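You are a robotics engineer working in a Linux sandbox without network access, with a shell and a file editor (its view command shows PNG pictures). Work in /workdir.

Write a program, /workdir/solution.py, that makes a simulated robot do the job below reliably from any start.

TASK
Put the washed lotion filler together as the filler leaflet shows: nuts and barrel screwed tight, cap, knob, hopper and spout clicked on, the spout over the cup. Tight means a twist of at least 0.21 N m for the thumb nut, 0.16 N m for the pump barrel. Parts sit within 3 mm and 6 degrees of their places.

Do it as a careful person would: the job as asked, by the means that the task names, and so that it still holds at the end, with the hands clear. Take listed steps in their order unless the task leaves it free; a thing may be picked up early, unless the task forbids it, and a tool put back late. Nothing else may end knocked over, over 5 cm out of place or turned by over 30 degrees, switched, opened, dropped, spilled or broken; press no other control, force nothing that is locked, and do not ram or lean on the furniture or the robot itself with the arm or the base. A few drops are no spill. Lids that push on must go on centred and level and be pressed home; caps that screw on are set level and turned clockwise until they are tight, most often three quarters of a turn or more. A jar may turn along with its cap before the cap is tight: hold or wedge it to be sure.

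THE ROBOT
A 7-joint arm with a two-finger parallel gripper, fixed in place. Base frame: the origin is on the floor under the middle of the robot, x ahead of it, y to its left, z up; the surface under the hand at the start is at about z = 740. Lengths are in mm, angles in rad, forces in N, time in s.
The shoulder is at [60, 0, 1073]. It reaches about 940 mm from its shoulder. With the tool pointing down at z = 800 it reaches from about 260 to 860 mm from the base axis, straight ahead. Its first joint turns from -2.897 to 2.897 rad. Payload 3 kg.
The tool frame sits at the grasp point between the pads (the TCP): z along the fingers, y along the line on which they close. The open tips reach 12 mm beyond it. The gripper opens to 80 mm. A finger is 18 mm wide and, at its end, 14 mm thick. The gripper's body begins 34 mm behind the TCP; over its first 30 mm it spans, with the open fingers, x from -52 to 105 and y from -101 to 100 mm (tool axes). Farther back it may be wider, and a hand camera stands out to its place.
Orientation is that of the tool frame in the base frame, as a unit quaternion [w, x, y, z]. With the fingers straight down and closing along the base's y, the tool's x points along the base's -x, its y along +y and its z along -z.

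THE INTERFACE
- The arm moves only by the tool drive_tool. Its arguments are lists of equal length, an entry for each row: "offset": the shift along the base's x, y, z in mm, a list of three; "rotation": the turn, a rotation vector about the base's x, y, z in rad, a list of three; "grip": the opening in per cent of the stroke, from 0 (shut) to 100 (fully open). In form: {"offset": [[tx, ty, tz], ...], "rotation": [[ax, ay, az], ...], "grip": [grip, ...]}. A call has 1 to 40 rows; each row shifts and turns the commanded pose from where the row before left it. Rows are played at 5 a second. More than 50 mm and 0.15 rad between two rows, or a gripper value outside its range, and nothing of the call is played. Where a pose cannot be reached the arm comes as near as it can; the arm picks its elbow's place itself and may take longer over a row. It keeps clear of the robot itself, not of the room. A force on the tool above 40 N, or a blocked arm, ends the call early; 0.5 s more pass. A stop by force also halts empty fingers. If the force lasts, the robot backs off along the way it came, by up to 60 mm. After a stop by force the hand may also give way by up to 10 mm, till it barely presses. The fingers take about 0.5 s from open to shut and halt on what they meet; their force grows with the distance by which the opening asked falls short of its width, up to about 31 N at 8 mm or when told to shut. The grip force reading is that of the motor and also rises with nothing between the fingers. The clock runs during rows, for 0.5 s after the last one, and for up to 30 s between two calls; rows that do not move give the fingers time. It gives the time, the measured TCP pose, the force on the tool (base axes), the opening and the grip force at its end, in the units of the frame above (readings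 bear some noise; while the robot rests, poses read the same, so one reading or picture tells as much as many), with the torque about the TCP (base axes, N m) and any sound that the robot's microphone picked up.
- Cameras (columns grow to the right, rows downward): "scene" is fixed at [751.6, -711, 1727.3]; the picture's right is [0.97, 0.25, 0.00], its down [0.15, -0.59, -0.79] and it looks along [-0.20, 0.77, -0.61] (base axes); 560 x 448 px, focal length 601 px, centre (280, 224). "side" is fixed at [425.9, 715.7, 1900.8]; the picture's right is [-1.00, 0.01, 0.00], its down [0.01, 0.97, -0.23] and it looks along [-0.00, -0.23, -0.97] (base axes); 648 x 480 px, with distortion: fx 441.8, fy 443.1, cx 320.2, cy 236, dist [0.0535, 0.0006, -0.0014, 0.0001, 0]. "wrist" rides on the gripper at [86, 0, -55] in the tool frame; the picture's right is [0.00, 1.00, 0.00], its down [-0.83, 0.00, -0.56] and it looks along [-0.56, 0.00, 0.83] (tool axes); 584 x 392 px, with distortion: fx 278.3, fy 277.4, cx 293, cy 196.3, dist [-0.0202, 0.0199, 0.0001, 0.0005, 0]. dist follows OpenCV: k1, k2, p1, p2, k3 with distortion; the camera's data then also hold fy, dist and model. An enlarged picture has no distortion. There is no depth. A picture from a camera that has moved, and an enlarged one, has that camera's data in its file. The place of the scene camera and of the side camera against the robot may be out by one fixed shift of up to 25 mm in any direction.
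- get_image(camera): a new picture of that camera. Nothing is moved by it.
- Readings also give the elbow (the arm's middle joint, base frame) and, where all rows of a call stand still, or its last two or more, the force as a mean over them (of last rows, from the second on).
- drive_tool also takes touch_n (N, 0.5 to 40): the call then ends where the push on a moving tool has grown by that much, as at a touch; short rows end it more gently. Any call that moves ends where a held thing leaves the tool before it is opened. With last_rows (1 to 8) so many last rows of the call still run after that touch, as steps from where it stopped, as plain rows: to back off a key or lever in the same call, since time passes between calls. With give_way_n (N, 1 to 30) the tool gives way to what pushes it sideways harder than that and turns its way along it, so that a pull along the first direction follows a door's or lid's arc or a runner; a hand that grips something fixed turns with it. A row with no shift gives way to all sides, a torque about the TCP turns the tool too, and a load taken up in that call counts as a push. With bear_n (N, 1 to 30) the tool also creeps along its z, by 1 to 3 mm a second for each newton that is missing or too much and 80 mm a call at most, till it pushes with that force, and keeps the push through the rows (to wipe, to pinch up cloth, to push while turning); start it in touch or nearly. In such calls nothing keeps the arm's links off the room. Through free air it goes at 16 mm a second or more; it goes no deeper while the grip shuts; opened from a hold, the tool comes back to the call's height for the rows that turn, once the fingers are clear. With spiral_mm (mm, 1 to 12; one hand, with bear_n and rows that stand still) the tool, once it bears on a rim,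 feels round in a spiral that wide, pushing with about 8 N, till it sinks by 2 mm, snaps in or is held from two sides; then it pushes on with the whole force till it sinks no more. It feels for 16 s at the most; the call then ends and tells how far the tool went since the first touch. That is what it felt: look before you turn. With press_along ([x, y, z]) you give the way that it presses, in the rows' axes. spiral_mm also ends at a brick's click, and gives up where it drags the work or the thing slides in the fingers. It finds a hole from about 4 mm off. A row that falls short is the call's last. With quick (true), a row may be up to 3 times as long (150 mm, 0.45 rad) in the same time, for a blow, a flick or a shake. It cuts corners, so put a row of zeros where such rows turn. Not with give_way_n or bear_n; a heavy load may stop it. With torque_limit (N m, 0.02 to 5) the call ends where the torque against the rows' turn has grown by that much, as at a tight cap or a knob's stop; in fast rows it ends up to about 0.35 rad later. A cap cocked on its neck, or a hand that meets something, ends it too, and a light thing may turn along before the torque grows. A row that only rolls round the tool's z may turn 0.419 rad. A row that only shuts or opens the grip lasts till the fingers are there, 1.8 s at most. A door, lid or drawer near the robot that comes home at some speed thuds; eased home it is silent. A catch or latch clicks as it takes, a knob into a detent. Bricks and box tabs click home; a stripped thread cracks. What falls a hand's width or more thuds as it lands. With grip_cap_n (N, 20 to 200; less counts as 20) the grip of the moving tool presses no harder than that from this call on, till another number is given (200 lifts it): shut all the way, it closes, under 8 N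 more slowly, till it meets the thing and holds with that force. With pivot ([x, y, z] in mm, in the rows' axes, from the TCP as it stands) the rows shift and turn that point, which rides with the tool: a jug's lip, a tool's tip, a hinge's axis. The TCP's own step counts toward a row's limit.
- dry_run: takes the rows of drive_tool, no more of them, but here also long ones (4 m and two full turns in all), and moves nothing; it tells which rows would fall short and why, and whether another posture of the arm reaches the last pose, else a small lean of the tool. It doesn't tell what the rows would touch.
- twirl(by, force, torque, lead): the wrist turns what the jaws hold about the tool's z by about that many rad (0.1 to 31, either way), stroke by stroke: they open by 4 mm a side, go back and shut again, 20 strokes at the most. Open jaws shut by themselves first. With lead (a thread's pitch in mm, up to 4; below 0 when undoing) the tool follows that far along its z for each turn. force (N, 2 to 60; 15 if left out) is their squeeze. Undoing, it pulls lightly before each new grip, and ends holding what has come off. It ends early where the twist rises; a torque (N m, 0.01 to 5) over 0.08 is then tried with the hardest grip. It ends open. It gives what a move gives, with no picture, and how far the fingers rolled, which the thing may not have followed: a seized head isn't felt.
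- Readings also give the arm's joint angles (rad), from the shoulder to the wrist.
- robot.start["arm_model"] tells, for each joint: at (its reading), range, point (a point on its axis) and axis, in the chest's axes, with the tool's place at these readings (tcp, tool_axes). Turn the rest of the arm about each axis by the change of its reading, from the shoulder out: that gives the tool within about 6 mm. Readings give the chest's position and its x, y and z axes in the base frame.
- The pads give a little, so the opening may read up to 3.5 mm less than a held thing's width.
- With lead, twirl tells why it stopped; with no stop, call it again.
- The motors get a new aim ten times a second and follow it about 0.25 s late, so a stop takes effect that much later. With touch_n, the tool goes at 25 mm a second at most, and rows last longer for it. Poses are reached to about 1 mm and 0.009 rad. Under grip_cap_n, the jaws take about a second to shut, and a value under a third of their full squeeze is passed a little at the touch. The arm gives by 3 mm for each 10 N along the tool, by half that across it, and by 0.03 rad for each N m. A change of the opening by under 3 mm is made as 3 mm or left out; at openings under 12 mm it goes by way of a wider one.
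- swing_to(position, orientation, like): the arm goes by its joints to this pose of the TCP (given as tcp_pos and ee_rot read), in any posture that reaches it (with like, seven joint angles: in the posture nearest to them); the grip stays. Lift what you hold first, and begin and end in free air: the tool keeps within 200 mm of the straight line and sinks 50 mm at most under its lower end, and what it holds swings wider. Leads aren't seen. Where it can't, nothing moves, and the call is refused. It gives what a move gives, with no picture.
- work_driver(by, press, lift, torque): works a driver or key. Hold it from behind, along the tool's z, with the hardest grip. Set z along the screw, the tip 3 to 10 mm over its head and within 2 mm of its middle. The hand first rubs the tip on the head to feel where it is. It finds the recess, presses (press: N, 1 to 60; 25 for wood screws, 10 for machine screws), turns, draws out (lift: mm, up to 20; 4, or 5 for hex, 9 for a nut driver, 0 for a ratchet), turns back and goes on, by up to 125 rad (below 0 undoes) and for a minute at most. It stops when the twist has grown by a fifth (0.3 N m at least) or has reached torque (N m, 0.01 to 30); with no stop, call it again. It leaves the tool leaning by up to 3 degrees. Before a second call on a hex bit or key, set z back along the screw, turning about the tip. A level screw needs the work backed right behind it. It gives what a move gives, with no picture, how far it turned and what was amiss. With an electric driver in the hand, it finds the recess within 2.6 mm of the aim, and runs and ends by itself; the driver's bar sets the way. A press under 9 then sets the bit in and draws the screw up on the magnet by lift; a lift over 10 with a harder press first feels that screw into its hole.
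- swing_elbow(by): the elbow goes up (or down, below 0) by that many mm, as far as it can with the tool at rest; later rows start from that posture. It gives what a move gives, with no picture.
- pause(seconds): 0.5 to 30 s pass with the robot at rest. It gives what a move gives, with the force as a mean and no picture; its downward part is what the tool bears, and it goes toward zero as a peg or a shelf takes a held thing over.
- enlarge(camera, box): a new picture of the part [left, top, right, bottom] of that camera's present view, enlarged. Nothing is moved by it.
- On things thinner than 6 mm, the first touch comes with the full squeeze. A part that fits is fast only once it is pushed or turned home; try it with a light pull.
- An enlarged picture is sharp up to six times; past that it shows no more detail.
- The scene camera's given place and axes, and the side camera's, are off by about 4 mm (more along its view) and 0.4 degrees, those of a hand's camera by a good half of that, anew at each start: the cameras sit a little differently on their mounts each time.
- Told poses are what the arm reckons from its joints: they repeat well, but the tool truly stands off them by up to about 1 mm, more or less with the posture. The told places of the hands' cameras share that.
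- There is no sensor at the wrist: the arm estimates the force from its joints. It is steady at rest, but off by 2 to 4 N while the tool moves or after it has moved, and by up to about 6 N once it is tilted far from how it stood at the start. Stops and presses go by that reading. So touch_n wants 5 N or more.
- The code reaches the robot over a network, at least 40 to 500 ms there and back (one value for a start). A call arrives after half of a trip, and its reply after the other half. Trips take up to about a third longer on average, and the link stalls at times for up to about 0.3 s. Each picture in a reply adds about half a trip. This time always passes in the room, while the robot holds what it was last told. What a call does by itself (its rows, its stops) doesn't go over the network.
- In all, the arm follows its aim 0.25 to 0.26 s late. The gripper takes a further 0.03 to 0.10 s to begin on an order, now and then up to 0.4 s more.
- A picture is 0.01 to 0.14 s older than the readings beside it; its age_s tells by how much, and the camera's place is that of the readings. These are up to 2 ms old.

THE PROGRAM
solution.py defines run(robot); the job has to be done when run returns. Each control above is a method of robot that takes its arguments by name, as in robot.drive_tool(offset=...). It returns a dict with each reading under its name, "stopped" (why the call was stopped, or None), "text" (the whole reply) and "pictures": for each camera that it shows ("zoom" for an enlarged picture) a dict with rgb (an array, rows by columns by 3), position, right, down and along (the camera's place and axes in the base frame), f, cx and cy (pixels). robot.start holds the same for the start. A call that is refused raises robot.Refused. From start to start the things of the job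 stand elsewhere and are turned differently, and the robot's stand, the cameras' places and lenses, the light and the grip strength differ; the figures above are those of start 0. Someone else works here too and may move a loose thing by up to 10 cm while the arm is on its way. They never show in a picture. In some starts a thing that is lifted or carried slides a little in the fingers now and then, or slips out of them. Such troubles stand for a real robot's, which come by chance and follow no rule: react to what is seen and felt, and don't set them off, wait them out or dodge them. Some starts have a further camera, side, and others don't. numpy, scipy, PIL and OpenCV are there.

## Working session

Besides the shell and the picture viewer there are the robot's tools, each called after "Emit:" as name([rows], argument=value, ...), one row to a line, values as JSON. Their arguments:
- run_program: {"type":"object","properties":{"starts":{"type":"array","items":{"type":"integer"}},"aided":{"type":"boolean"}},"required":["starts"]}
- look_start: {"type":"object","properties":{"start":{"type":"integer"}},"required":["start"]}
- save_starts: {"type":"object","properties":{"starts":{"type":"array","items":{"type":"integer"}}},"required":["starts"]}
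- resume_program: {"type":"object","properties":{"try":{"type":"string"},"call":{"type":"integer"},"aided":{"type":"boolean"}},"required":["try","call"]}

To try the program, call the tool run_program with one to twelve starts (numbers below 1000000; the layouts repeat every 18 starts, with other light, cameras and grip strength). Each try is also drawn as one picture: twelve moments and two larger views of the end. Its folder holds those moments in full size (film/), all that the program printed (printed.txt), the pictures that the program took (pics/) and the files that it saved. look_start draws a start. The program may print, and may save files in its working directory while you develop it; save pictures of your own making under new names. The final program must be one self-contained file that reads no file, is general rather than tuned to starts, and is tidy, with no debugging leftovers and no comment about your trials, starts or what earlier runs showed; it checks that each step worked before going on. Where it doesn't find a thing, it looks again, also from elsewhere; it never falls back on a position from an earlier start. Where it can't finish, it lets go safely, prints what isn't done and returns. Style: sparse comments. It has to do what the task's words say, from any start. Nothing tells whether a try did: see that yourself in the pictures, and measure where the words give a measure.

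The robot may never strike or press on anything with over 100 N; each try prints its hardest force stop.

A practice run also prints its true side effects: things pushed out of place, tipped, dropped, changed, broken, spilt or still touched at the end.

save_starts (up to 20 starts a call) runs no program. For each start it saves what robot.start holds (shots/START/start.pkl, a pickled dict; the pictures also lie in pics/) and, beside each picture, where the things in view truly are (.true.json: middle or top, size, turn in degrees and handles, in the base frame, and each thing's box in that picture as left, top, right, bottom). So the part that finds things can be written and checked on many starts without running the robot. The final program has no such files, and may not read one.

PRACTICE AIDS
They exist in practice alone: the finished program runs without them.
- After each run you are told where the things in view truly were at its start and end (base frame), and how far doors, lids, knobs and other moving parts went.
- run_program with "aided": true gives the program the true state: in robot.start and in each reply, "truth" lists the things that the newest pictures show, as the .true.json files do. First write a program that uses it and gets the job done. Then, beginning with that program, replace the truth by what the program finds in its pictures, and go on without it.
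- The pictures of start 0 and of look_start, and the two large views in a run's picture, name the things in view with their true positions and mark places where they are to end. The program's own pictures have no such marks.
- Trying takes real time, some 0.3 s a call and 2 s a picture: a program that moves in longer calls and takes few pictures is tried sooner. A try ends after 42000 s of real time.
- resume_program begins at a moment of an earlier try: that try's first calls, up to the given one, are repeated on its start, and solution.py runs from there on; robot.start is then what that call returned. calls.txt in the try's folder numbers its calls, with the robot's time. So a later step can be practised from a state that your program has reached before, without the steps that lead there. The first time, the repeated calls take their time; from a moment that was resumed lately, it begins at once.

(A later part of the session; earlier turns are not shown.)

```bash
cd /workdir; cat src/35_find.py src/40_arm.py
```

```text
# ---------------------------------------------------------------- finding parts anywhere in a picture

# Ranges of log(red / green), log(blue / green) and brightness.
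TINTS = {"grey": ((-0.13, 0.06), (-0.08, 0.15), (0.0, 1.0)), "white": ((-0.1, 0.06), (-0.07, 0.09), (0.7, 1.0)),
         "black": ((-0.13, 0.06), (-0.04, 0.16), (0.0, 0.55)), "cream": ((-0.05, 0.09), (-0.25, -0.04), (0.45, 1.0)),
         "gold": ((0.0, 0.3), (-2.0, -0.2), (0.3, 1.0)), "red": ((0.28, 2.0), (-0.22, 0.15), (0.3, 1.0)),
         "green": ((-2.0, -0.2), (-2.0, -0.07), (0.2, 1.0)), "blue": ((-2.0, -0.18), (0.15, 2.0), (0.4, 1.0)),
         "brass": ((0.0, 0.6), (-4.0, -0.48), (0.25, 1.0))}


class Features:
    """A picture from above as edge pixels, a field of edge directions (complex, angles doubled), and colours."""

    def __init__(self, view):
        self.view = view
        shade = view.light ** (1 / 2.4)
        self.colour = np.dstack([np.log(shade[..., [0, 2]] / shade[..., 1:2]), shade.max(axis=2)])
        gx, gy = (cv2.Sobel(np.log(shade + 0.15), cv2.CV_32F, *order) / 8 for order in ((1, 0), (0, 1)))
        field = -((gx - 1j * gy) ** 2).sum(axis=2) * np.exp(2j * bearing(view.camera[:3, 0]))
        field, size = np.dstack([field.real, field.imag]).astype(np.float32), np.abs(field)[..., None].astype(np.float32)
        self.field = cv2.GaussianBlur(field / (size + 0.02 ** 2), (0, 0), 1.0)
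        self.field[[0, -1]] = self.field[:, [0, -1]] = 0
        ys, xs = np.nonzero(cv2.Canny(np.int16(gx * 2000), np.int16(gy * 2000), 36, 60))
        gentle = cv2.GaussianBlur(field / np.sqrt(size + 1e-9), (0, 0), 2.5)[ys, xs] @ [1, 1j]
        strongest = np.argsort(-np.abs(gentle))[:12000:2]
        self.pixels, self.yaws = np.c_[xs, ys][strongest], np.angle(gentle[strongest]) / 2

    def at(self, image, points, rows):
        """Samples of the image at points laid out at each row's place and yaw."""
        x, y, z = points.T
        o = np.zeros(len(points))
        terms = np.array([[o + 1, o, o], [o, o + 1, o], [o, o, o + 1], [x, y, o], [-y, x, o], [o, o, z]])
        camera = self.view.camera
        terms = np.einsum("kim,ij->kjm", terms, camera[:3, :3]).reshape(6, -1).astype(np.float32)
        factors = np.c_[rows[:, :3] - camera[:3, 3], np.cos(rows[:, 3]), np.sin(rows[:, 3]), np.ones(len(rows))]
        u, v, w = np.split(factors.astype(np.float32) @ terms, 3, axis=1)
        w = np.float32(self.view.f) / np.maximum(w, 1)
        cx, cy = np.float32(self.view.centre)
        return cv2.remap(image, u * w + cx, v * w + cy, cv2.INTER_LINEAR, borderMode=cv2.BORDER_REPLICATE)


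class Pattern:
    """What a part looks like from above when it rests in a certain way."""

    def __init__(self, kind, R):
        shape = SHAPES[kind]
        rest = pose(-R @ shape.middle, R)
        self.rest = rest = shape.rested(rest, 0.0) if R[2, 2] < 0.9 else np.eye(4)
        self.symmetry = SYMMETRY[kind] if abs(R[2, 2]) > 0.9 else 1
        skin = apply(rest, shape.skin)
        eye = apply(inv(rest), skin.mean(axis=0) + EZ * 500)
        rows = shape.contour(eye)
        rows = rows[~shape.hides(rows[:, :3], eye)]
        rows[:, 6] = np.where(rows[:, 6] < 0, 0.8, rows[:, 6])
        points, along = apply(rest, rows[:, :3]), rows[:, 3:6] @ rest[:3, :3].T
        total = np.cumsum(rows[:, 6] * (np.abs(along[:, 2]) < 0.7))
        chosen = np.searchsorted(total, (np.arange(80) + 0.5) / 80 * total[-1])
        self.points, self.yaws = points[chosen], np.arctan2(along[chosen, 1], along[chosen, 0])
        strong = np.flatnonzero(rows[chosen, 6] >= 0.9 * rows[chosen, 6].max())
        self.anchors = strong[np.linspace(0, len(strong) - 1, 2 if self.symmetry > 2 else 7).astype(int)]
        ground = np.random.default_rng(0).uniform(skin.min(axis=0), skin.max(axis=0), (1500, 3)) * [1, 1, 0] - EZ
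        shares = shape.crossings(apply(inv(rest), ground), eye, -1.3)
        spots = ground + shares.max(axis=0)[:, None] * (apply(rest, eye) - ground)
        walls = np.linalg.norm(apply(inv(rest), spots)[:, :2], axis=1) > shape.bore
        tints = np.where(shares.any(axis=0) & walls, np.array(shape.tints)[shares.argmax(axis=0)], "")
        groups = [np.resize(np.flatnonzero(tints == tint), 6) for tint in sorted(set(tints) - {""})]
        self.spots = spots[np.concatenate(groups)]
        self.ranges = np.array([TINTS[tint] for tint in tints[np.concatenate(groups)]])

    def tinted(self, features, rows):
        """How well the colours agree with the part laid at each row's place and yaw, from 0 to 1."""
        colour = features.at(features.colour, self.spots, rows)
        beyond = np.maximum(self.ranges[..., 0] - colour, colour - self.ranges[..., 1]) / [0.1, 0.1, 0.2]
        return np.clip(1 - beyond.max(axis=2), 0, 1).reshape(len(rows), -1, 6).mean(axis=2).prod(axis=1)

    def edged(self, features, rows, every=1):
        """How well the edges agree, likewise."""
        field = features.at(features.field, self.points[::every], rows).view(np.complex64)[..., 0]
        return np.real((field * np.exp(-2j * self.yaws[::every]).astype(np.complex64)).mean(axis=1) * np.exp(-2j * rows[:, 3]))

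    def proposals(self, features, floor):
        """Rows of place, yaw, colour score and score: each edge pixel proposes the part with an edge there."""
        found = []
        for (x, y, z), yaw in zip(self.points[self.anchors], self.yaws[self.anchors]):
            on, yaws = features.view.on_plane(features.pixels, floor + z), features.yaws - yaw
            back = (x + 1j * y) * np.exp(1j * yaws)
            rows = np.vstack([np.c_[on - np.c_[side * back.real, side * back.imag, z + 0 * yaws], yaws + turn]
                              for side, turn in ((1, 0), (-1, np.pi))])
            found.append(rows[np.argsort(-self.edged(features, rows, 7))[:200]])
        rows = np.vstack(found)
        tinted = 0.3 + 0.7 * self.tinted(features, rows)
        return np.c_[rows, tinted, tinted * self.edged(features, rows)]

    def peaks(self, pictures, floor):
        """Poses with their colour scores and scores, from the likeliest on."""
        rows = np.vstack([self.proposals(features, floor) for features in pictures])
        rows = rows[np.argsort(-rows[:, 5])]
        while len(rows) and rows[0, 5] > 0.25:
            yield pose(rows[0, :3], rot(EZ * rows[0, 3])) @ self.rest, rows[0, 4], rows[0, 5]
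            alike = np.abs(wrap((rows[:, 3] - rows[0, 3]) * self.symmetry)) < 0.4 * self.symmetry
            rows = rows[~alike | (np.linalg.norm(rows[:, :2] - rows[0, :2], axis=1) > 12)]


@functools.lru_cache(None)
def patterns(kind, usual):
    """The ways in which a part is usually found, or else those in which it may have fallen."""
    tips = [0, 1, -1] if kind == "spout" else [0, 1] if kind in ("barrel", "hopper") else [0]
    if not usual:
        tips = [] if kind in ("base", "tray", "spout") else [2] if len(tips) > 1 or kind == "gasket" else [1, 2]
    axis = EX if kind in STRIPS else EY
    return [Pattern(kind, rot(axis * tip * np.pi / 2)) for tip in tips]
# ---------------------------------------------------------------- the arm

FLIP = np.diag([-1.0, 1.0, -1.0])


def camera_pose(picture):
    axes = np.array([picture["right"], picture["down"], picture["along"]], float).T
    return pose(picture["position"], Rotation.from_matrix(axes).as_matrix())


class Chain:
    """The arm's kinematics, for many poses at once."""

    def __init__(self, start):
        model = start["arm_model"]
        chest = pose(start["chest position"], np.array(start["chest axes"], float).T)
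        self.at, self.range = np.array(model["at"]), np.array(model["range"])
        self.point = apply(chest, model["point"])
        self.axis = unit(model["axis"]) @ chest[:3, :3].T
        self.tool = chest @ pose(model["tcp"], Rotation.from_matrix(np.array(model["tool_axes"]).T).as_matrix())

    def forward(self, q):
        """Tool poses, and a point and the direction of each joint's axis."""
        R, p = np.tile(np.eye(3), (len(q), 1, 1)), np.zeros((len(q), 3))
        points, axes = [], []
        for k in range(7):
            points.append(R @ self.point[k] + p)
            axes.append(R @ self.axis[k])
            R = R @ rot((q[:, k:k + 1] - self.at[k]) * self.axis[k])
            p = points[-1] - R @ self.point[k]
        T = np.tile(np.eye(4), (len(q), 1, 1))
        T[:, :3, :3], T[:, :3, 3] = R, p
        return T @ self.tool, np.stack(points, 1), np.stack(axes, 1)

    def azimuth(self, T):
        return np.arctan2(T[..., 1, 3] - self.point[0, 1], T[..., 0, 3] - self.point[0, 0])

    def solve(self, goals):
        """Joint angles with the elbow up, and how far each posture is from its limits (< 0: no reach)."""
        azimuth = self.azimuth(goals)
        middle = self.range[6].mean()
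        q = np.tile([0, 0.5, 0, 1.8, 0, 0.85, 0], (len(goals), 1))
        q[:, 0] = azimuth
        q[:, 6] = middle + wrap(azimuth - np.arctan2(-goals[:, 0, 1], goals[:, 1, 1]) - middle)
        low, high = self.range.T + [[0, 0, 0, 0.4, 0, 0, -1], [0, 0, 0, 0, 0, 0, 1]]
        for step in range(30):
            T, points, axes = self.forward(q)
            miss = np.c_[(goals[:, :3, 3] - T[:, :3, 3]) / 400, rotvec(goals[:, :3, :3] @ T[:, :3, :3].swapaxes(1, 2))]
            J = np.concatenate([np.cross(axes, T[:, None, :3, 3] - points) / 400, axes], 2).swapaxes(1, 2)
            back = J.swapaxes(1, 2) @ np.linalg.inv(J @ J.swapaxes(1, 2) + (3e-3 if step < 20 else 2e-4) * np.eye(6))
            wish = np.zeros_like(q)
            if step < 20:
                wish[:, 2], wish[:, 4] = -0.3 * q[:, 2], -0.06 * q[:, 4]
            dq = wish + (back @ (miss - (J @ wish[..., None])[..., 0])[..., None])[..., 0]
            dq /= np.maximum(np.abs(dq).max(axis=1, keepdims=True) / 0.3, 1)
            q = np.clip(q + dq, low, high)
        room = np.minimum(q - self.range[:, 0], self.range[:, 1] - q)
        room[:, 3] = np.minimum(room[:, 3], q[:, 3] - 0.55)
        return q, np.where(np.linalg.norm(miss, axis=1) < 0.006, room.min(axis=1), -1.0)

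    def links(self, q):
        """The wrist and forearm as capsules: two ends and a radius."""
        _, points, axes = self.forward(q)
        wrist, side, fore = points[:, 5], axes[:, 5], axes[:, 4]
        neck = points[:, 6] + axes[:, 6] * np.sum((wrist - points[:, 6]) * axes[:, 6], axis=1, keepdims=True)
        return [(wrist - 8 * side, wrist + 80 * side, 57), (wrist, neck, 54), (wrist, wrist - 384 * fore, 60),
                (wrist + 80 * side, wrist + 45 * side - 200 * fore, 50)]

    def angles(self, T, q):
        """Yaw, pitch and roll of the tool, the yaw unwound as the wrist joint is."""
        a = Rotation.from_matrix(T[:3, :3] @ FLIP).as_euler("ZYX")
        near = self.azimuth(T) - q[6]
        a[0] = near + wrap(a[0] - near)
        return a


class Arm:
    def __init__(self, robot):
        self.robot, self.reading = robot, robot.start
        self.chain = Chain(robot.start)
        self.told = inv(pose(robot.start["tcp_pos"], self.chain.tool[:3, :3])) @ camera_pose(robot.start["pictures"]["wrist"])
        self.mount = self.told.copy()
        lens = robot.start["pictures"]["wrist"]
        self.focal, self.middle = float(lens["f"]), np.array([lens["cx"], lens["cy"]], float)
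        self.frame = np.array(lens["rgb"].shape[1::-1], float)
        self.asked = min(float(self.reading["opening"]), 80.0)
        self.bias = np.zeros(3)
        self.aim = self.tool

    @property
    def tool(self):
        w, x, y, z = self.reading["ee_rot"]
        return pose(self.bias + self.reading["tcp_pos"], Rotation.from_quat([x, y, z, w]).as_matrix())

    @property
    def joints(self):
        return np.array(self.reading["joint angles"], float)

    @property
    def opening(self):
        return float(self.reading["opening"])

    @property
    def force(self):
        return np.array(self.reading.get("mean force", self.reading["ft_force"]), float)

    def call(self, name, **arguments):
        try:
            self.reading = getattr(self.robot, name)(**arguments)
        except self.robot.Refused as why:
            raise Failed(f"the robot refused {name}: {why}")
        return self.reading["stopped"]

    def rows(self, shifts, turns=None, rest=0, **options):
        """Play rows of shifts and turns, then rest rows; tells why it stopped early, if it did."""
        shifts = np.reshape(np.asarray(shifts, float), (-1, 3))
        turns = np.zeros_like(shifts) if turns is None else np.asarray(turns, float)
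        padded = [np.vstack([part, np.zeros((rest, 3))]) for part in (shifts, turns)]
        for k in range(0, len(padded[0]), 40):
            offset, rotation = (part[k:k + 40].tolist() for part in padded)
            stopped = self.call("drive_tool", offset=offset, rotation=rotation, grip=[self.asked / 0.8] * len(offset), **options)
            if stopped:
                break
        self.reckon(shifts, turns, stopped)
        return stopped

    def reckon(self, shifts, turns, stopped):
        """Keep track of the commanded pose, from which the tool strays by its dead band and its give."""
        tool = self.tool
        if not stopped:
            for shift, turn in zip(shifts, turns):
                self.aim = shifted(turned(self.aim, turn), shift)
        elif "measured one" in stopped or turns.any():
            self.aim = tool
        else:
            way = unit(shifts.sum(axis=0))
            self.aim = shifted(self.aim, way * ((tool[:3, 3] - self.aim[:3, 3]) @ way))
        log('   lag', self.miss(self.aim)[0], self.miss(self.aim)[1] * 1000, 'after', shifts[-1:], turns[-1:] * 1000) if LAG else 0  #dev

    def follow(self, path, speed=200.0, rest=1, **options):
        """Move through tool poses, starting and ending gently."""
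        poses = np.array([self.aim] + list(path))
        turn = rotvec(poses[1:, :3, :3] @ poses[:-1, :3, :3].swapaxes(1, 2))
        shift = np.diff(poses[:, :3, 3], axis=0)
        cost = np.maximum(np.linalg.norm(shift, axis=1) / (speed / 5), np.linalg.norm(turn, axis=1) / 0.13) + 1e-6
        total = np.r_[0, np.cumsum(cost)]
        pace = np.ones(int(np.ceil(total[-1])) + 1 if total[-1] > 0.3 else 1)
        pace[[0, -1]] = 0.5
        marks = np.r_[0, np.cumsum(pace)] / pace.sum() * total[-1]
        k = np.clip(np.searchsorted(total, marks) - 1, 0, len(cost) - 1)
        share = ((marks - total[k]) / cost[k])[:, None]
        places, axes = poses[k, :3, 3] + share * shift[k], rot(share * turn[k]) @ poses[k, :3, :3]
        return self.rows(np.diff(places, axis=0), rotvec(axes[1:] @ axes[:-1].swapaxes(1, 2)), rest, **options)

    def miss(self, goal):
        tool = self.tool
        return goal[:3, 3] - tool[:3, 3], rotvec(goal[:3, :3] @ tool[:3, :3].T)

    def trim(self, goal, way=-EZ, idle=EZ):
        """Arrive along way and about the axis idle, so that the dead band leaves little error across them."""
        for _ in range(3):
            near = shifted(turned(goal, idle * 0.027), -way * 4)
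            shift, turn = near[:3, 3] - self.aim[:3, 3], rotvec(near[:3, :3] @ self.aim[:3, :3].T)
            n = int(max(np.linalg.norm(shift) / 15, np.linalg.norm(turn) / 0.08)) + 1
            self.rows([shift / n] * n + [way * 2] * 2, [turn / n] * n + [idle * -0.0135] * 2, rest=1)
            shift, turn = self.miss(goal)
            shift, turn = shift - way * (shift @ way), turn - idle * (turn @ idle)
            log('  trim', shift, turn * 1000)  #dev
            if np.linalg.norm(shift) < 0.55 and np.linalg.norm(turn) < 0.005:
                break
            self.aim = shifted(turned(self.aim, -0.5 * turn), -0.5 * shift)

    def grip(self, width):
        self.asked = float(np.clip(width, 0, 80))
        self.rows([], rest=2)

    def picture(self, points=None, box=None):
        """An enlarged wrist picture that holds the given points. Its camera data also true up the tool's place."""
        if box is None:
            v = apply(inv(self.tool @ self.mount), points)
            pixels = np.clip(self.middle + self.focal * v[:, :2] / np.maximum(v[:, 2:], 10), 0, self.frame)
            low, high = pixels.min(axis=0), pixels.max(axis=0)
            size = self.frame * np.clip(((high - low + 12) / self.frame).max(), 0.17, 1.0)
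            low = np.clip((low + high - size) / 2, 0, self.frame - size)
            box = np.r_[low, low + size]
        picture = self.robot.enlarge(camera="wrist", box=[int(b) for b in box])["pictures"]["zoom"]
        view = View(picture, camera_pose(picture) @ inv(self.told), self.mount, self.opening)
        keep_view(view, picture)  #dev
        drift = view.tool[:3, 3] - self.tool[:3, 3]
        self.bias, self.aim = self.bias + drift, shifted(self.aim, drift)
        return view
```

```bash
cd /workdir; cat src/50_scene.py src/60_hands.py
```

```text
# ---------------------------------------------------------------- room to move

def kind_of(name):
    return name.split()[0]


def shape_of(name):
    return SHAPES[kind_of(name)]


class Boxes:
    def __init__(self, rows):
        low, high = (np.array([row[k] for row in rows], float) for k in (0, 1))
        self.middle, self.half = (low + high) / 2, (high - low) / 2
        self.axes = rot([EY * (row[2] if len(row) > 2 else 0.0) for row in rows])
        signs = np.array(list(itertools.product((-1, 1), repeat=3)))
        self.corners = (self.middle[:, None] + (signs * self.half[:, None]) @ self.axes.swapaxes(1, 2)).reshape(-1, 3)

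    def distance(self, points):
        if not len(points):
            return np.inf
        d = np.abs((points[None] - self.middle[:, None]) @ self.axes) - self.half[:, None]
        return float((np.linalg.norm(np.maximum(d, 0), axis=2) + np.minimum(d.max(axis=2), 0)).min())


HAND_BOXES, FINGER_BOXES = Boxes(HAND), Boxes(FINGER)
ROOMY = 25.0


class Scene:
    """Where the parts are, and how much room the robot has among them."""

    def __init__(self, chain):
        self.chain, self.places = chain, {}
        self.fence = np.zeros((0, 3))

    def others(self, *skip):
        return [(shape_of(name), T) for name, T in self.places.items() if name not in skip]

    def cloud(self, names):
        return np.vstack([np.zeros((0, 3))] + [apply(self.places[n], shape_of(n).skin) for n in names if n in self.places])

    def floor(self, points):
        """The height of the table, tray or base plate under each point."""
        height = np.full(np.shape(points)[:-1], TABLE)
        for name, half, top in (("tray 1", (145, 160), TRAY), ("tray 2", (145, 160), TRAY), ("base", (125, 75), TABLE + PLATE)):
            if name in self.places:
                height = np.where(np.all(np.abs(apply(inv(self.places[name]), points)[..., :2]) < half, axis=-1), top, height)
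        return height

    def locate(self, name, T, views, reach=(5, 3, 1.5, 0.8, 0.5), extra=()):
        """Fit a loose part: as resting on what is under it, unless it fits better propped up."""
        kind, shape = kind_of(name), shape_of(name)
        middle = apply(T, shape.middle)
        others = [(s, at) for s, at in self.others(name) if np.linalg.norm(at[:2, 3] - middle[:2]) < 300] + list(extra)
        views = sorted(views, key=lambda view: np.linalg.norm(view.project(middle) - view.size / 2))
        views = [view for view in views[:3] if view.inside(view.project(middle), -100)]
        if kind in ("base", "tray"):
            return fit_shape(shape, shifted(T, EZ * (TABLE - T[2, 3])), views, (5, 5, 0.3, 0, 0, 0.05), others, reach)
        floors = [self.floor(middle)] + [TRAY + 8] * (kind in ("gasket", "cover"))
        fits = [fit_shape(shape, shape.rested(T, floor), views, (5, 5, 0.3, 0, 0, 0.05), others, reach) for floor in floors]
        best = max(fits, key=lambda fit: fit.score)
        starts = [T] + [turned(best.T, heading(a) * 0.3, middle) for a in np.arange(4) * np.pi / 2
                        if 0.35 < best.score < 0.8 and kind not in STRIPS]
        free = max((fit_shape(shape, at, views, (5, 5, 3, 0.15, 0.15, 0.05), others, reach) for at in starts),
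                   key=lambda fit: fit.score)
        skin = apply(free.T, shape.skin)
        return free if free.score > best.score + 0.04 and (skin[:, 2] - self.floor(skin)).min() > -3.5 else best

    def overlaps(self, name, T):
        """Whether a part at T would share its room with one that is already known."""
        shape = shape_of(name)
        if kind_of(name) == "tray":
            return self.floor(T[:3, 3]) > TABLE
        for other, at in self.places.items():
            if kind_of(other) not in ("tray", "rack") and np.linalg.norm(at[:2, 3] - T[:2, 3]) < 250:
                for a, b, between in ((shape, shape_of(other), inv(at) @ T), (shape_of(other), shape, inv(T) @ at)):
                    if np.mean(b.distance(apply(between, a.middle + 0.75 * (a.skin[::3] - a.middle))) < 0) > 0.2:
                        return True
        return False

    def search(self, name, pictures, usual):
        """The score and pose of the best match for a part among the known ones."""
        kind, best = kind_of(name), (0.0, None)
        for pattern in patterns(kind, usual):
            peaks = pattern.peaks(pictures, TABLE if kind in ("base", "tray") else TRAY + 4 * (kind in STRIPS))
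            peaks = [peak for peak in itertools.islice(peaks, 12) if not self.overlaps(name, peak[0])]
            for T, tinted, promise in peaks[:3]:
                if promise < 0.6 * best[0]:
                    break
                fit = self.locate(name, T, [picture.view for picture in pictures])
                score = fit.score * min(tinted + 0.15, 1) * min(0.5 + fit.seen, 1)
                log('     try', name, show(fit.T), f'{fit.score:.2f} {tinted:.2f} {fit.seen:.2f}') if VERBOSE else 0  #dev
                if score > best[0] and not self.overlaps(name, fit.T):
                    best = (score, fit.T)
        return best

    def find(self, names, views):
        """Search the views for the named parts; tells which of them are not to be seen."""
        pictures, doubtful = [Features(view) for view in views], []
        for name in names:
            self.places.pop(name, None)
        for name in names:
            score, T = self.search(name, pictures, usual=True)
            if score > 0.7:
                self.places[name] = T
            else:
                doubtful.append(name)
        for name in doubtful:
            (score, T), (fallen, other) = (self.search(name, pictures, usual) for usual in (True, False))
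            if max(score, fallen - 0.06) > 0.5:
                self.places[name] = T if score > fallen - 0.06 else other
            log('  doubtful', name, f'{score:.2f} {fallen:.2f}', show(self.places[name]) if name in self.places else None)  #dev
        return [name for name in names if name not in self.places]

    def fence_off(self):
        """Keep away from what stands behind the parts: low things first, tall ones farther back."""
        points = self.cloud(self.places)[:, :2]
        (_, _), size, angle = cv2.minAreaRect(points.astype(np.float32))
        along = heading(np.radians(angle) + (0 if size[0] > size[1] else np.pi / 2))
        out = np.cross(along, EZ)
        out *= np.sign(out[:2] @ points.mean(axis=0))
        edge = np.percentile(points @ out[:2], 99)
        section = [(70, 0), (70, 30), (70, 60), (70, 90), (100, 95), (130, 100), (160, 100)]
        section += [(160 + 0.35 * h, 100 + h) for h in range(25, 260, 25)]
        span = points @ along[:2]
        self.fence = np.array([along * s + out * (edge + d) + EZ * (TABLE + h)
                               for s in np.arange(span.min() - 200, span.max() + 200, 20) for d, h in section])

    def room(self, tools, opening, touch=(), load=None, joints=None):
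        """The least clearance at each tool pose. Fingers and load may touch the parts named in touch."""
        tools = np.reshape(tools, (-1, 4, 4))
        free = np.vstack([self.cloud(n for n in self.places if n not in touch), self.fence])
        points = np.vstack([free, self.cloud(touch)])
        gap = EY * opening / 2
        tips = np.vstack([FINGER_BOXES.corners + gap, (FINGER_BOXES.corners + gap) * [1, -1, 1]])
        links = [] if joints is None else self.chain.links(joints)
        result = np.zeros(len(tools))
        for k, tool in enumerate(tools):
            local = apply(inv(tool), points)
            near = np.all(np.abs(local - [27, 0, -90]) < np.array([85, 105, 75]) + ROOMY, axis=1)
            room = min(ROOMY, HAND_BOXES.distance(local[near]), apply(tool, HAND_BOXES.corners)[:, 2].min() - TRAY - 3)
            side = local[:len(free)]
            side = side[np.all(np.abs(side - [0, 0, -15]) < [20, opening / 2 + 37, 35], axis=1)]
            side[:, 1] = np.abs(side[:, 1])
            room = min(room, 3 * FINGER_BOXES.distance(side - gap), 12 * (apply(tool, tips)[:, 2].min() - TABLE))
            for a, b, radius in links:
                a, b = a[k], b[k]
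                low = min(a[2], b[2]) - radius - 8
                high = points[points[:, 2] > low - ROOMY]
                t = np.clip((high - a) @ (b - a) / max((b - a) @ (b - a), 1e-6), 0, 1)[:, None]
                room = min(room, low - TRAY, np.linalg.norm(high - a - t * (b - a), axis=1).min(initial=999) - radius - 8)
            if load is not None:
                shape, T = load[0], tool @ load[1]
                inner = apply(inv(T), free)
                inner = inner[np.all((inner > shape.skin.min(axis=0) - ROOMY) & (inner < shape.skin.max(axis=0) + ROOMY), axis=1)]
                room = min(room, shape.distance(inner).min() if len(inner) else ROOMY)
            result[k] = room
        return result

    def visible(self, points, eye, skip=(), extra=()):
        """The share of the points that an eye sees past the other parts."""
        hidden = np.zeros(len(points), bool)
        centre = points.mean(axis=0)
        for shape, T in self.others(*skip) + list(extra):
            if np.linalg.norm(T[:2, 3] - centre[:2]) < 260:
                hidden |= shape.hides(apply(inv(T), points), apply(inv(T), eye))
        return 1 - hidden.mean()

    def route(self, start, joints, goal, opening, touch=(), load=None):
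        """The lowest way up, across and down that has room, and the room it has."""
        chain = self.chain
        first, last = chain.angles(start, joints), chain.angles(goal, chain.solve(goal[None])[0][0])
        a, b = start[:3, 3], goal[:3, 3]
        steps = int(max(np.linalg.norm((b - a)[:2]) / 25, np.abs(last - first).max() / 0.14)) + 2
        t = np.linspace(0, 1, steps)[:, None]
        way = np.tile(np.eye(4), (steps, 1, 1))
        way[:, :3, :3] = Rotation.from_euler("ZYX", first + t * (last - first)).as_matrix() @ FLIP
        wanted = min(16.0, self.room([start, goal], opening, touch, load).min() - 1.5)
        hang = [] if load is None else apply(load[1], load[0].skin)
        best = (-np.inf, None)
        for height in [None, *np.arange(max(a[2], b[2]), 1130, 30.0)]:
            for pull in (0, 50, 110):
                way[:, :3, 3] = a + t * (b - a)
                if height is not None:
                    way[:, 2, 3] = height
                way[:, :3, 3] -= pull * np.sin(np.pi * t) ** 0.6 * unit(way[:, :3, 3] * [1, 1, 0])
                q, reach = chain.solve(way)
                reached = reach[1:-1].min(initial=1) > -0.06
                if reached:
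                    break
            room = self.room(way, opening, touch, load, q).min() - (0 if reached else 20)
            if len(hang):
                lowest = (way[:, 2, :3] @ hang.T).min(axis=1) + way[:, 2, 3]
                if lowest.min() < min(lowest[0], lowest[-1], TRAY + 22) - 1:
                    room = min(room, 0)
            if room > best[0] + 1:
                best = (room, list(way.copy()) + [goal])
            if room >= wanted:
                break
        return best[1], best[0]
# ---------------------------------------------------------------- handling

STRIPS = ("block", "gasket", "cover")
# Width between the pads, and height of the grasp point over the part's bottom.
HOLDS = {"block": (50, 22), "valve": (12, 29), "gasket": (50, 9), "cover": (50, 11), "nut": (29.4, 14),
         "barrel": (38, 86), "piston": (10, 128), "cap": (45, 14), "collar": (24, 14), "knob": (32, 21),
         "cup": (52, 19), "spout": (24, 17), "hopper": (58, 102), "lid": (18, 28)}
SPINS = np.arange(24) * np.pi / 12


def backed(tool, distance):
    return shifted(tool, -distance * tool[:3, 2])


class Worker:
    def __init__(self, robot):
        self.arm = Arm(robot)
        self.scene = Scene(self.arm.chain)
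        self.held, self.grip = None, None

    @property
    def load(self):
        return (shape_of(self.held), self.grip) if self.held else None

    def travel(self, goal, touch=()):
        arm = self.arm
        path, room = self.scene.route(arm.tool, arm.joints, goal, arm.opening, touch, self.load)
        stopped = arm.follow(path)
        log('travel', goal[:3, 3], 'top', round(path[len(path) // 2][2, 3]), 'room', round(room, 1), 'miss', np.linalg.norm(arm.miss(goal), axis=1) * [1, 100], 'q', arm.joints, arm.chain.solve(goal[None])[0][0])  #dev
        if stopped:
            raise Failed(f"the arm stopped on its way: {stopped}")

    def rate(self, tools, opening, touch, rises=(), backs=(), load=None, watch=None):
        """Merit of each tool pose, with the poses above and behind it that lead there; below 0 it won't do."""
        chain, scene = self.arm.chain, self.scene
        ways = np.array([[t] + [shifted(t, EZ * d) for d in rises] + [backed(t, d) for d in backs] for t in tools])
        joints, reach = chain.solve(ways.reshape(-1, 4, 4))
        joints, reach = joints.reshape(len(ways), -1, 7), reach.reshape(len(ways), -1).min(axis=1)
        merit = np.full(len(ways), -10.0)
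        for k in np.flatnonzero(reach > 0):
            room = scene.room(ways[k], opening, touch, load, joints[k]).min()
            merit[k] = room - 3
            if room > 3:
                share = 1.0 if watch is None else scene.visible(watch, (ways[k, -1] @ self.arm.mount)[:3, 3], touch)
                ease = 1 - 0.03 * abs(joints[k, 0, 6] - self.arm.joints[6])
                merit[k] = min(room / 16, 1) * min(0.3 + reach[k] * 2, 1) * (0.3 + 0.7 * share) * ease
        return merit

    def refit(self, name, views, slack, reach=(3.0, 1.5, 0.8, 0.5)):
        others = self.scene.others(name) + ([(self.load[0], views[0].tool @ self.grip)] if self.held else [])
        fit = fit_shape(shape_of(name), self.scene.places[name], views, slack, others, reach)
        log('  fit', name, show(fit.T), 'moved', fit.T[:3, 3] - self.scene.places[name][:3, 3], f'score {fit.score:.2f} seen {fit.seen:.2f}'); record('fit', name, fit.T, views)  #dev
        self.scene.places[name] = fit.T
        return fit

    def picture(self, *names, margin=8):
        points = [self.scene.cloud(names)]
        if self.held in names:
            points.append(apply(self.arm.tool @ self.grip, self.load[0].skin))
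        points = np.vstack(points)
        return self.arm.picture(np.vstack([points + margin * d for d in np.vstack([np.eye(3), -np.eye(3)])]))

    def weigh_up(self, view):
        """Measure how the held part sits in the fingers."""
        shape, tool = shape_of(self.held), view.tool
        slack = (3, 1.0, 0.5, 0.01, 0.04, 0.01)
        fit = fit_shape(shape, tool @ self.grip, [view], slack, (), axes=tool[:3, :3], centre=tool[:3, 3])
        grip = inv(tool) @ fit.T
        change = grip @ inv(self.grip)
        log('  in hand', self.held, change[:3, 3], rotvec(change[:3, :3]) * 100, f'score {fit.score:.2f} seen {fit.seen:.2f}'); record('hand', self.held, fit.T, [view])  #dev
        self.grip = grip
        return fit

    def lower(self, distance, touch=7.0, way=-EZ, step=5.0):
        """Go straight on until something is touched; tells how far it got."""
        start = self.arm.tool[:3, 3]
        n = int(np.ceil(distance / step))
        self.arm.rows([way * distance / n] * n, touch_n=touch)
        return (self.arm.tool[:3, 3] - start) @ way
```

```bash
cd /workdir; for f in dev/build.py dev/harness.py dev/lib1.py dev/lib2.py dev/c2.py dev/dv.py dev/findtest.py dev/p.sh; do echo "#### $f"; cat $f; done
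```

```text
#### dev/build.py
"""python3 dev/build.py [final | devfile [run_folder step]]"""
import sys,glob,pickle,base64,zlib,os
os.chdir('/workdir')
src=[open(f).read() for f in sorted(glob.glob('src/*.py'))]
text='\n\n'.join(s.rstrip('\n')+'\n' for s in src)
if sys.argv[1]!='final':
    state=None
    if len(sys.argv)>3:
        marks=pickle.load(open(f'runs/{sys.argv[2]}/marks.pkl','rb'))
        state=marks[sys.argv[3]]
        if len(sys.argv)>4: state['call']=int(sys.argv[4])
        print('resume try',sys.argv[2],'call',state['call'])
    text+='\n\nSTATE=%r\n'%(base64.b64encode(zlib.compress(pickle.dumps(state))) if state else None)
    text+=open('dev/harness.py').read()+'\n'+open(f'dev/{sys.argv[1]}.py').read()
open('solution.py','w').write(text)
compile(text,'solution.py','exec'); print(len(text.splitlines()),'lines')
#### dev/harness.py

import pickle,base64,zlib,sys,time,json
np.set_printoptions(precision=2,suppress=True,linewidth=200)
STATE=pickle.loads(zlib.decompress(base64.b64decode(STATE))) if STATE else None
NAMES={'filler base':'base','valve block':'block','check valve':'valve','port cover':'cover','thumb nut':'nut','pump barrel':'barrel','barrel cap':'cap','dose collar':'collar','plunger knob':'knob','drip cup':'cup','hopper lid':'lid'}
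class Tap:
    def __init__(self,robot):
        self.r=robot; self.n=STATE['call'] if STATE else 0; self.Refused=robot.Refused; self.start=dict(robot.start); self.clock=0; self.truth=robot.start.get('truth')
        if STATE:
            for k,v in STATE['start'].items(): self.start[k]=v
    def __getattr__(self,name):
        def f(**k):
            self.n+=1
            out=getattr(self.r,name)(**k)
            self.clock=out.get('clock',self.clock)
            if out.get('truth'): self.truth=out['truth']
            if out.get('stopped') or name not in('drive_tool','enlarge','get_image','dry_run') or 'heard' in out or name!='enlarge' and set(out)-set(SKIP)-PLAIN or 'bear_n' in k:
                log('   >',name,{a:b for a,b in k.items() if a not in('offset','rotation','grip')},'|',' '.join(l for l in out['text'].split('\n') if l.split(':')[0] not in SKIP)[:420])
            return out
        return f
SKIP=('clock','tcp_pos','ee_rot','joint angles','elbow','chest position','chest axes','grasp_force','truth',"joints allow a turn about the tool's z of")
PLAIN={'stopped','text','ft_force','mean force','ft_torque','opening','pictures'}
LAG=False; VERBOSE=False; TAP=None; MARKS={}; FITS=[]
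def log(*a): print(f'[{TAP.n} {TAP.clock:.0f}s]',*a)
def show(T):
    return f'{T[:3,3]} z{T[:3,2]*100} yaw{np.degrees(bearing(T[:3,0])):.1f}'
def record(tag,name,T,views):
    FITS.append((tag,name,T.copy(),[(v.call,v.tool,v.mount.copy(),v.opening) for v in views]))
def mark(w,step):
    s=TAP.start; lens=s['pictures']['wrist']
    keep={k:s[k] for k in('arm_model','chest position','chest axes','tcp_pos')}
    keep['pictures']={'wrist':{**lens,'rgb':np.zeros(lens['rgb'].shape,np.uint8)}}
    plain=lambda o:{k:v for k,v in vars(o).items() if k not in('arm','scene','chain','robot','reading','views')}
    MARKS[step]=pickle.loads(pickle.dumps(dict(call=TAP.n,step=step,start=keep,worker=plain(w),scene=plain(w.scene),arm=plain(w.arm))))
    log('== mark',step); dump()
def dump():
    pickle.dump(MARKS,open('marks.pkl','wb')); pickle.dump(FITS,open('fits.pkl','wb'))
def restore(w,robot):
    for k in('worker','scene','arm'): vars(w if k=='worker' else getattr(w,k)).update(STATE[k])
    w.arm.reading=robot.start
    if 'tcp_pos' not in robot.start: w.arm.rows([],rest=1)
def tell(*names):
    for t in TAP.truth or []:
        n=NAMES.get(t['name'],t['name'])
        if n in names: log('   truth',n,t['centre'],t['foot_top_z'],'yaw',t['yaw'],'tilt',t['tilt'],{k:v for k,v in t.items() if k not in('name','centre','size','yaw','tilt','foot_top_z','box')} or '')
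def seed(w):
    count={}
    for t in TAP.start['truth']:
        n=NAMES.get(t['name'],t['name']); count[n]=count.get(n,0)+1
        T=pose(t['centre'],rot(EZ*np.radians(t['yaw']))); T[2,3]=t['foot_top_z'][0]
        if t['tilt']>45: continue
        if n=='spout': T[:3,3]+=33.5*T[:3,1]
        w.scene.places[n+(f' {count[n]}' if n in('valve','nut') else '')]=T
    w.scene.places['hopper']=w.scene.places['piston']@pose([-94,100,0])
def keep_view(view,picture):
    view.call=TAP.n
    pickle.dump(dict(f=picture['f'],cx=picture['cx'],cy=picture['cy'],png=cv2.imencode('.png',view.rgb)[1],tool=view.tool,mount=view.mount.copy(),opening=view.opening),open(f'v{TAP.n:04d}.pkl','wb'))
def reseed(w,name):
    c=[t for t in TAP.truth if NAMES.get(t['name'],t['name'])==kind_of(name)]
    t=min(c,key=lambda t:np.linalg.norm(np.array(t['centre'])-w.scene.places[name][:3,3]))
    T=pose(t['centre'],rot(EZ*np.radians(t['yaw']))); T[2,3]=t['foot_top_z'][0]; w.scene.places[name]=T; log('RESEED',name,T[:3,3])
#### dev/lib1.py
def pick(w,name,leans=(0,),extra=12,height=None):
    arm,sc=w.arm,w.scene; kind=kind_of(name); width,h=HOLDS[kind]; h=height or h
    spins=(0,np.pi) if kind in STRIPS else SPINS
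    H=[pose(EZ*h,fingers_down(s,l)) for l in leans for s in spins]
    op=min(80,width+extra)
    m=w.rate([sc.places[name]@x for x in H],op,(name,),backs=(35,75),watch=sc.cloud([name])[::7]); x=H[int(np.argmax(m))]; log('merit',m.max())
    arm.asked=op
    w.travel(backed(sc.places[name]@x,75),(name,))
    v=[w.picture(name)]; sl=(5,5,0.3,0,0,0.05 if kind in STRIPS else 0)
    if w.refit(name,v,sl,(5,3,1.5,.8,.5)).score<0.5:
        arm.picture(box=[0,0,584,392]); reseed(w,name); return pick(w,name,leans,extra,height)
    arm.follow([backed(sc.places[name]@x,32)]); v.append(w.picture(name)); w.refit(name,v,sl)
    arm.trim(backed(sc.places[name]@x,28),arm.tool[:3,2],sc.places[name][:3,0] if kind in STRIPS else EZ)
    d=w.lower(28,10,arm.tool[:3,2]); log('lowered',d,arm.force)
    f0=arm.force
    arm.grip(0); arm.rows([],rest=3); log('opening',arm.opening,arm.reading['grasp_force'],arm.force,arm.reading['ft_torque'])
    T=sc.places.pop(name); w.held=name; G=inv(arm.tool)@T
    c=apply(inv(x),EZ*h); now=apply(G,EZ*h); w.grip=shifted(inv(x),[now[0],0,now[2]]); log('grasp off',now)
    arm.rows([EZ*2,EZ*5,EZ*8,EZ*10,EZ*10],rest=4); log('lifted',arm.opening,arm.force,arm.reading['ft_torque'])
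    w.weigh_up(w.picture(name)); tell(kind)
def put(w,seat,rise,target,spins=SPINS,touch=7,over=2,look=25,side=(0,0,0)):
    arm,sc=w.arm,w.scene; name=w.held
    S=[pose(R=rot(EZ*s)) for s in spins]
    tools=[seat()@s@inv(w.grip) for s in S]
    m=w.rate(tools,HOLDS[kind_of(name)][0]+8,(),rises=(rise/2,rise+look),watch=apply(seat(),[[0,0,rise]])); s=S[int(np.argmax(m))]; log('merit',m.max())
    goal=lambda up:shifted(seat()@s@inv(w.grip),EZ*up)
    w.travel(goal(rise+look)@pose(side))
    v=w.picture(target); w.refit(target,[v],(2,2,0.2,0,0,0.01 if target in STRIPS+('base',) else 0)); w.weigh_up(w.picture(name))
    arm.follow([goal(rise+look),goal(rise+12)],speed=100); arm.trim(goal(rise+4),idle=seat()[:3,0] if kind_of(name) in STRIPS else EZ)
    d=w.lower(rise+4+over,touch); arm.rows([],rest=3)
    log('lowered',d,'of',rise+4,'off',(arm.tool@w.grip)[:3,3]-seat()[:3,3],arm.force,arm.reading['ft_torque'])
    if d<rise+1 and over>0:
        arm.rows([],rest=3,bear_n=10,spiral_mm=3); arm.aim=arm.tool; log('spiral off',(arm.tool@w.grip)[:3,3]-seat()[:3,3])
        d=w.lower(max(1,(arm.tool@w.grip)[2,3]-seat()[2,3]+over),12); arm.rows([],rest=3); log('lowered more',d,'off',(arm.tool@w.grip)[:3,3]-seat()[:3,3],arm.force,arm.reading['ft_torque'])
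    return seat()@s
def drop(w,T=None,up=60,extra=10):
    arm,sc=w.arm,w.scene; name=w.held
    sc.places[name]=arm.tool@w.grip if T is None else T; w.held=None
    arm.grip(HOLDS[kind_of(name)][0]+extra); arm.follow([shifted(arm.tool,EZ*up)],speed=120)
    w.refit(name,[w.picture(name)],(1,1,3,0.01,0.01,0.01)); tell(kind_of(name))
#### dev/lib2.py
def press(w,most=30,step=2.0,deep=8):
    arm=w.arm; arm.rows([],rest=2); f0=arm.force; z0=arm.tool[2,3]
    r=unit(arm.tool[:3,3]*[1,1,0]-[60,0,0]); f=np.zeros(3)
    for k in range(14):
        side=f*[1,1,0]/2.8*0.8
        arm.rows([-EZ*step+side-(0.3*step*r if f[2]>1.5 else 0)],rest=2); f=arm.force-f0
        log('  press z %.1f'%(arm.tool[2,3]-z0),f,arm.opening,arm.reading.get("heard") or '')
        if f[2]>most or z0-arm.tool[2,3]>deep: break
    unload(w)
def unload(w):
    arm=w.arm; d=arm.tool[:3,3]-arm.aim[:3,3]; arm.rows([d/2]*2,rest=2); log('unloaded',arm.force,arm.miss(arm.aim)[0])
def elbow(w):
    arm=w.arm
    if abs(arm.joints[2])>0.2:
        t=arm.tool; q=arm.joints; arm.call('swing_elbow',by=150); log('elbow',q,arm.joints,arm.miss(t)[0],arm.miss(arm.aim)[0])
def tips(w,point,lean,opening,touch,up=25):
    arm=w.arm
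    C=[]
    for l in {lean,-lean}:
        for s in SPINS:
            R=fingers_down(s,l); C.append(pose(point-R@[9*np.sign(l),0,10],R))
    m=w.rate([shifted(c,EZ*3) for c in C],opening,touch,rises=(up,)); c=C[int(np.argmax(m))]; log('merit',m.max(),c[:3,2])
    arm.asked=opening
    w.travel(shifted(c,EZ*up),touch); arm.follow([shifted(c,EZ*8)],speed=80); arm.trim(shifted(c,EZ*4)); d=w.lower(10,6,step=1.5); log('tips touch',arm.tool[2,3]-c[2,3])
def pull(w,name,height,lean,width,most=6):
    arm=w.arm; T=w.scene.places[name]
    C=[pose(apply(T,EZ*height),fingers_down(s,l)) for l in {lean,-lean} for s in SPINS]
    m=w.rate(C,width+10,(name,),rises=(40,)); c=C[int(np.argmax(m))]; log('merit',m.max())
    arm.asked=width+10; w.travel(shifted(c,EZ*40),(name,)); arm.follow([shifted(c,EZ*6)],speed=80); arm.trim(c); arm.grip(0); arm.rows([],rest=3)
    f0=arm.force; z0=arm.tool[2,3]
    for k in range(12):
        arm.rows([EZ*1.2],rest=2); f=arm.force-f0; log('  pull z %.1f'%(arm.tool[2,3]-z0),f,arm.opening)
        if -f[2]>most or arm.tool[2,3]-z0>3: break
    unload(w); arm.grip(width+10); arm.follow([shifted(arm.aim,EZ*50)],speed=80)
#### dev/c2.py
def run(robot):
    global TAP
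    TAP=Tap(robot); w=Worker(TAP); arm=w.arm; tags={}
    truth={}
    def note():
        for t in TAP.truth or []: truth[(t['name'],tuple(t['centre']))]=t
    def shot(tag,**k): v=arm.picture(**k); tags.setdefault(tag,[]).append(v.call); note()
    def glide(goal):
        ch=arm.chain; a=ch.angles(arm.aim,arm.joints); b=ch.angles(goal,ch.solve(goal[None])[0][0]); p,q=arm.aim[:3,3],goal[:3,3]
        ra,rb=np.linalg.norm(p[:2]),np.linalg.norm(q[:2]); path=[]
        for t in np.linspace(0,1,12)[1:]:
            path.append(pose(heading(bearing(p)+t*(bearing(q)-bearing(p)))*(ra+t*(rb-ra))+EZ*(p[2]+t*(q[2]-p[2])),Rotation.from_euler('ZYX',a+t*(b-a)).as_matrix()@FLIP))
        arm.follow(path,rest=2)
    note()
    arm.follow([shifted(arm.tool,EZ*(1100-arm.tool[2,3]))])
    for az in np.radians(np.linspace(-45,100,12)):
        glide(pose(heading(az)*660+EZ*1100,fingers_down(az+np.pi/2,-0.6))); shot('survey',box=[102,68,482,323])
    T=lambda n:[t for t in truth.values() if t['name']==n]
    def over(tag,P,half,z,yaw,lean):
        R=fingers_down(yaw,lean); look=R@arm.mount[:3,2]; off=R@arm.mount[:3,3]
        cam=P-look*(z+off[2]-P[2])/-look[2]; G=pose(cam-off,R)
        if arm.tool[2,3]<z-5: arm.follow([shifted(arm.aim,EZ*(z-arm.tool[2,3]))])
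        glide(shifted(G,EZ*max(0,arm.aim[2,3]-z))); arm.follow([G],rest=2)
        shot(tag,points=P+half*np.vstack([np.eye(3),-np.eye(3)])*[1,1,0.2])
    B=np.array(T('filler base')[0]['centre'])*[1,1,0]+EZ*750
    for dy in (1.6,0,-1.6):
        over('base',B,150,930,bearing(B)+dy,0); shot('pads',box=[120,200,466,392])
    arm.grip(30); arm.rows([],rest=2); shot('pads',box=[200,240,386,365])
    pi=T('piston')[0]; H=apply(pose(pi['centre'],rot(EZ*np.radians(pi['yaw']))),[-94,100,-50])
    for tag,P in (('spout',T('spout')[0]['centre']),('barrel',T('pump barrel')[0]['centre']),('hopper',H)):
        P=np.array(P,float); over(tag,P,85,960,bearing(P)+1.57,-0.45)
    pickle.dump(dict(tags=tags,truth=list(truth.values()),start={k:v for k,v in TAP.start.items()},told=arm.told),open('data.pkl','wb'))
#### dev/dv.py
import sys,glob,pickle,json,os
sys.path.insert(0,'/workdir')
from mont import mont
for f in sorted(glob.glob('/workdir/src/*.py')): exec(compile(open(f).read(),f,'exec'))
np.set_printoptions(precision=2,suppress=True,linewidth=200)
def campose(p): return pose(p['position'],Rotation.from_matrix(np.array([p['right'],p['down'],p['along']]).T).as_matrix())
def load(run):
    d=pickle.load(open(f'/workdir/runs/{run}/data.pkl','rb')); s=d['start']
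    told=inv(pose(s['tcp_pos'],Rotation.from_matrix(np.array(s['arm_model']['tool_axes']).T).as_matrix()))@campose(s['pictures']['wrist'])
    mount=told.copy(); V=[]
    for l in d['log']:
        v=View(l['pic'],campose(l['pic'])@inv(told),mount,l['opening']); v.tag=l['tag']; v.q=l['q']; V.append(v)
    return d,V,mount
def tpose(t):
    T=pose(t['centre'],rot(EZ*np.radians(t['yaw']))); T[2,3]=t['foot_top_z'][0]; return T
def draw(view,items,k=1.0,others=(),crop=True,fingers=True):
    im=cv2.resize(view.rgb,None,fx=k,fy=k,interpolation=cv2.INTER_CUBIC); P=[]
    for shape,T in items:
        t=Trace(view,shape,T,others,fingers)
        for p in (t.pixels+0.5)*k-0.5: cv2.circle(im,(int(p[0]*16),int(p[1]*16)),14,(255,0,255),-1,cv2.LINE_AA,4); P.append(p)
    if crop and P:
        P=np.array(P); lo=np.maximum(P.min(0)-25,0).astype(int); hi=(P.max(0)+25).astype(int); im=im[lo[1]:hi[1],lo[0]:hi[0]]
    return np.ascontiguousarray(im)
def getview(run,call,tool=None,mount=None,opening=None):
    p=pickle.load(open(f'/workdir/runs/{run}/v{call:04d}.pkl','rb')); p['rgb']=cv2.imdecode(p['png'],1)
    v=View(p,p['tool'],p['mount'] if mount is None else mount,p['opening']); v.call=call; return v
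def log(*a): pass
def record(*a): pass
def show(T): return f'{T[:3,3]} z{T[:3,2]*100} yaw{np.degrees(bearing(T[:3,0])):.1f}'
def fits(run): return pickle.load(open(f'/workdir/runs/{run}/fits.pkl','rb'))
def sheet(run,calls,out='/tmp/f.png',cols=3,k=1.0):
    F=fits(run); ims=[];lab=[]
    for c in calls:
        its=[f for f in F if any(v[0]==c for v in f[3])]
        if not its: print('no fit at',c); continue
        v=getview(run,*[v for v in its[-1][3] if v[0]==c][0]); last={f[1]:f[2] for f in its}
        ims.append(draw(v,[(shape_of(n),T) for n,T in last.items()],k,crop=False)); lab.append(f'{c} '+' '.join(last))
    mont(ims,out,cols,1.0,lab)
def load2(run):
    d=pickle.load(open(f'/workdir/runs/{run}/data.pkl','rb')); mount=d['told'].copy()
    return d,{k:[getview(run,c,mount=mount) for c in v] for k,v in d['tags'].items()},mount
RUNS=sorted(os.path.basename(os.path.dirname(f)) for f in glob.glob('/workdir/runs/02[2-4]_*/data.pkl'))
NAMES={'filler base':'base','valve block':'block','check valve':'valve','port cover':'cover','thumb nut':'nut','pump barrel':'barrel','barrel cap':'cap','dose collar':'collar','plunger knob':'knob','drip cup':'cup','hopper lid':'lid'}
VERBOSE=False
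def drawq(view,shape,T,k=1.0,others=()):
    im=cv2.resize(view.rgb,None,fx=k,fy=k,interpolation=cv2.INTER_CUBIC); t=Trace(view,shape,T,others)
    width=max(0.45*t.scale,1.1); t.search(2*width); q=(np.exp(-0.5*(t.found/width)**2)*np.minimum(t.trust/0.55,1)).max(1)
    P=(t.pixels+0.5)*k-0.5
    for p,a in zip(P,q): cv2.circle(im,(int(p[0]*16),int(p[1]*16)),22,(255,0,0) if a<.35 else (255,255,0) if a<.7 else (0,255,0),-1,cv2.LINE_AA,4)
    lo=np.maximum(P.min(0)-25,0).astype(int); hi=(P.max(0)+25).astype(int)
    return np.ascontiguousarray(im[lo[1]:hi[1],lo[0]:hi[0]])
#### dev/findtest.py
exec(open('/workdir/dev/dv.py').read())
import time
MM=pickle.load(open('/workdir/dev/mounts2.pkl','rb'))
ALL=['base','tray 1','tray 2','cover','gasket','block','lid','knob','hopper','barrel','piston','cap','valve 1','valve 2','nut 1','nut 2','spout','collar','cup']
ims=[]; VERBOSE=True
for run in sys.argv[1:] or RUNS:
    d,V,m=load2(run); m[:]=MM[run]; sc=Scene(None); L={}
    def log(tag,name,*a):
        if 'try' in tag: f,t,s=map(float,a[-1].split()); L.setdefault(name,[]).append((f*min(t+.15,1)*min(.5+s,1),np.array(a[0][1:a[0].index(']')].split(),float)))
    t=time.time(); miss=sc.find(ALL,V['survey']); out=f'{run[4:]} {time.time()-t:.0f}s missing {miss}'
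    for n,T in sc.places.items():
        tr=np.array([t['centre'] for t in d['truth'] if NAMES.get(t['name'],t['name'])==kind_of(n)]+[[0,0,0]]); c=apply(T,shape_of(n).middle)
        e=(c-tr)[np.argmin(np.linalg.norm(c-tr,axis=1))]; sco=sorted(L[n],key=lambda x:-x[0]); same=[P[:3,3] for k,P in sc.places.items() if kind_of(k)==kind_of(n)]
        second=max([s for s,p in sco if min(np.linalg.norm(p-q) for q in same)>10]+[0])
        tilt=np.degrees(np.arccos(np.clip(T[2,2],-1,1)))
        bad=np.linalg.norm(e)>4.2 and kind_of(n) not in('tray','hopper')
        if bad or sco[0][0]<0.75 or second>sco[0][0]-0.2 or 2<tilt<88 or tilt>92: out+=f'\n    {n} {sco[0][0]:.2f}/{second:.2f} tilt {tilt:.0f}'+(f' ERR {e}' if bad else '')
    print(out)
    for key in('piston','gasket'):
        v=min(V['survey'],key=lambda v:np.linalg.norm(v.camera[:2,3]-sc.places[key][:2,3])); ims.append(draw(v,sc.others(),1,crop=False)[:,:470])
mont(ims,'/tmp/f.png',4,1)
#### dev/p.sh
#!/bin/bash
# print a run's log compactly: p.sh run [from-pattern]
sed 's/the force on the tool changed by as much.*/TOUCH/; s/ft_force/F/; s/ft_torque/M/' /workdir/runs/$1/printed.txt | cut -c1-${W:-260} | sed -n "/${2:-.}/,\$p"
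```

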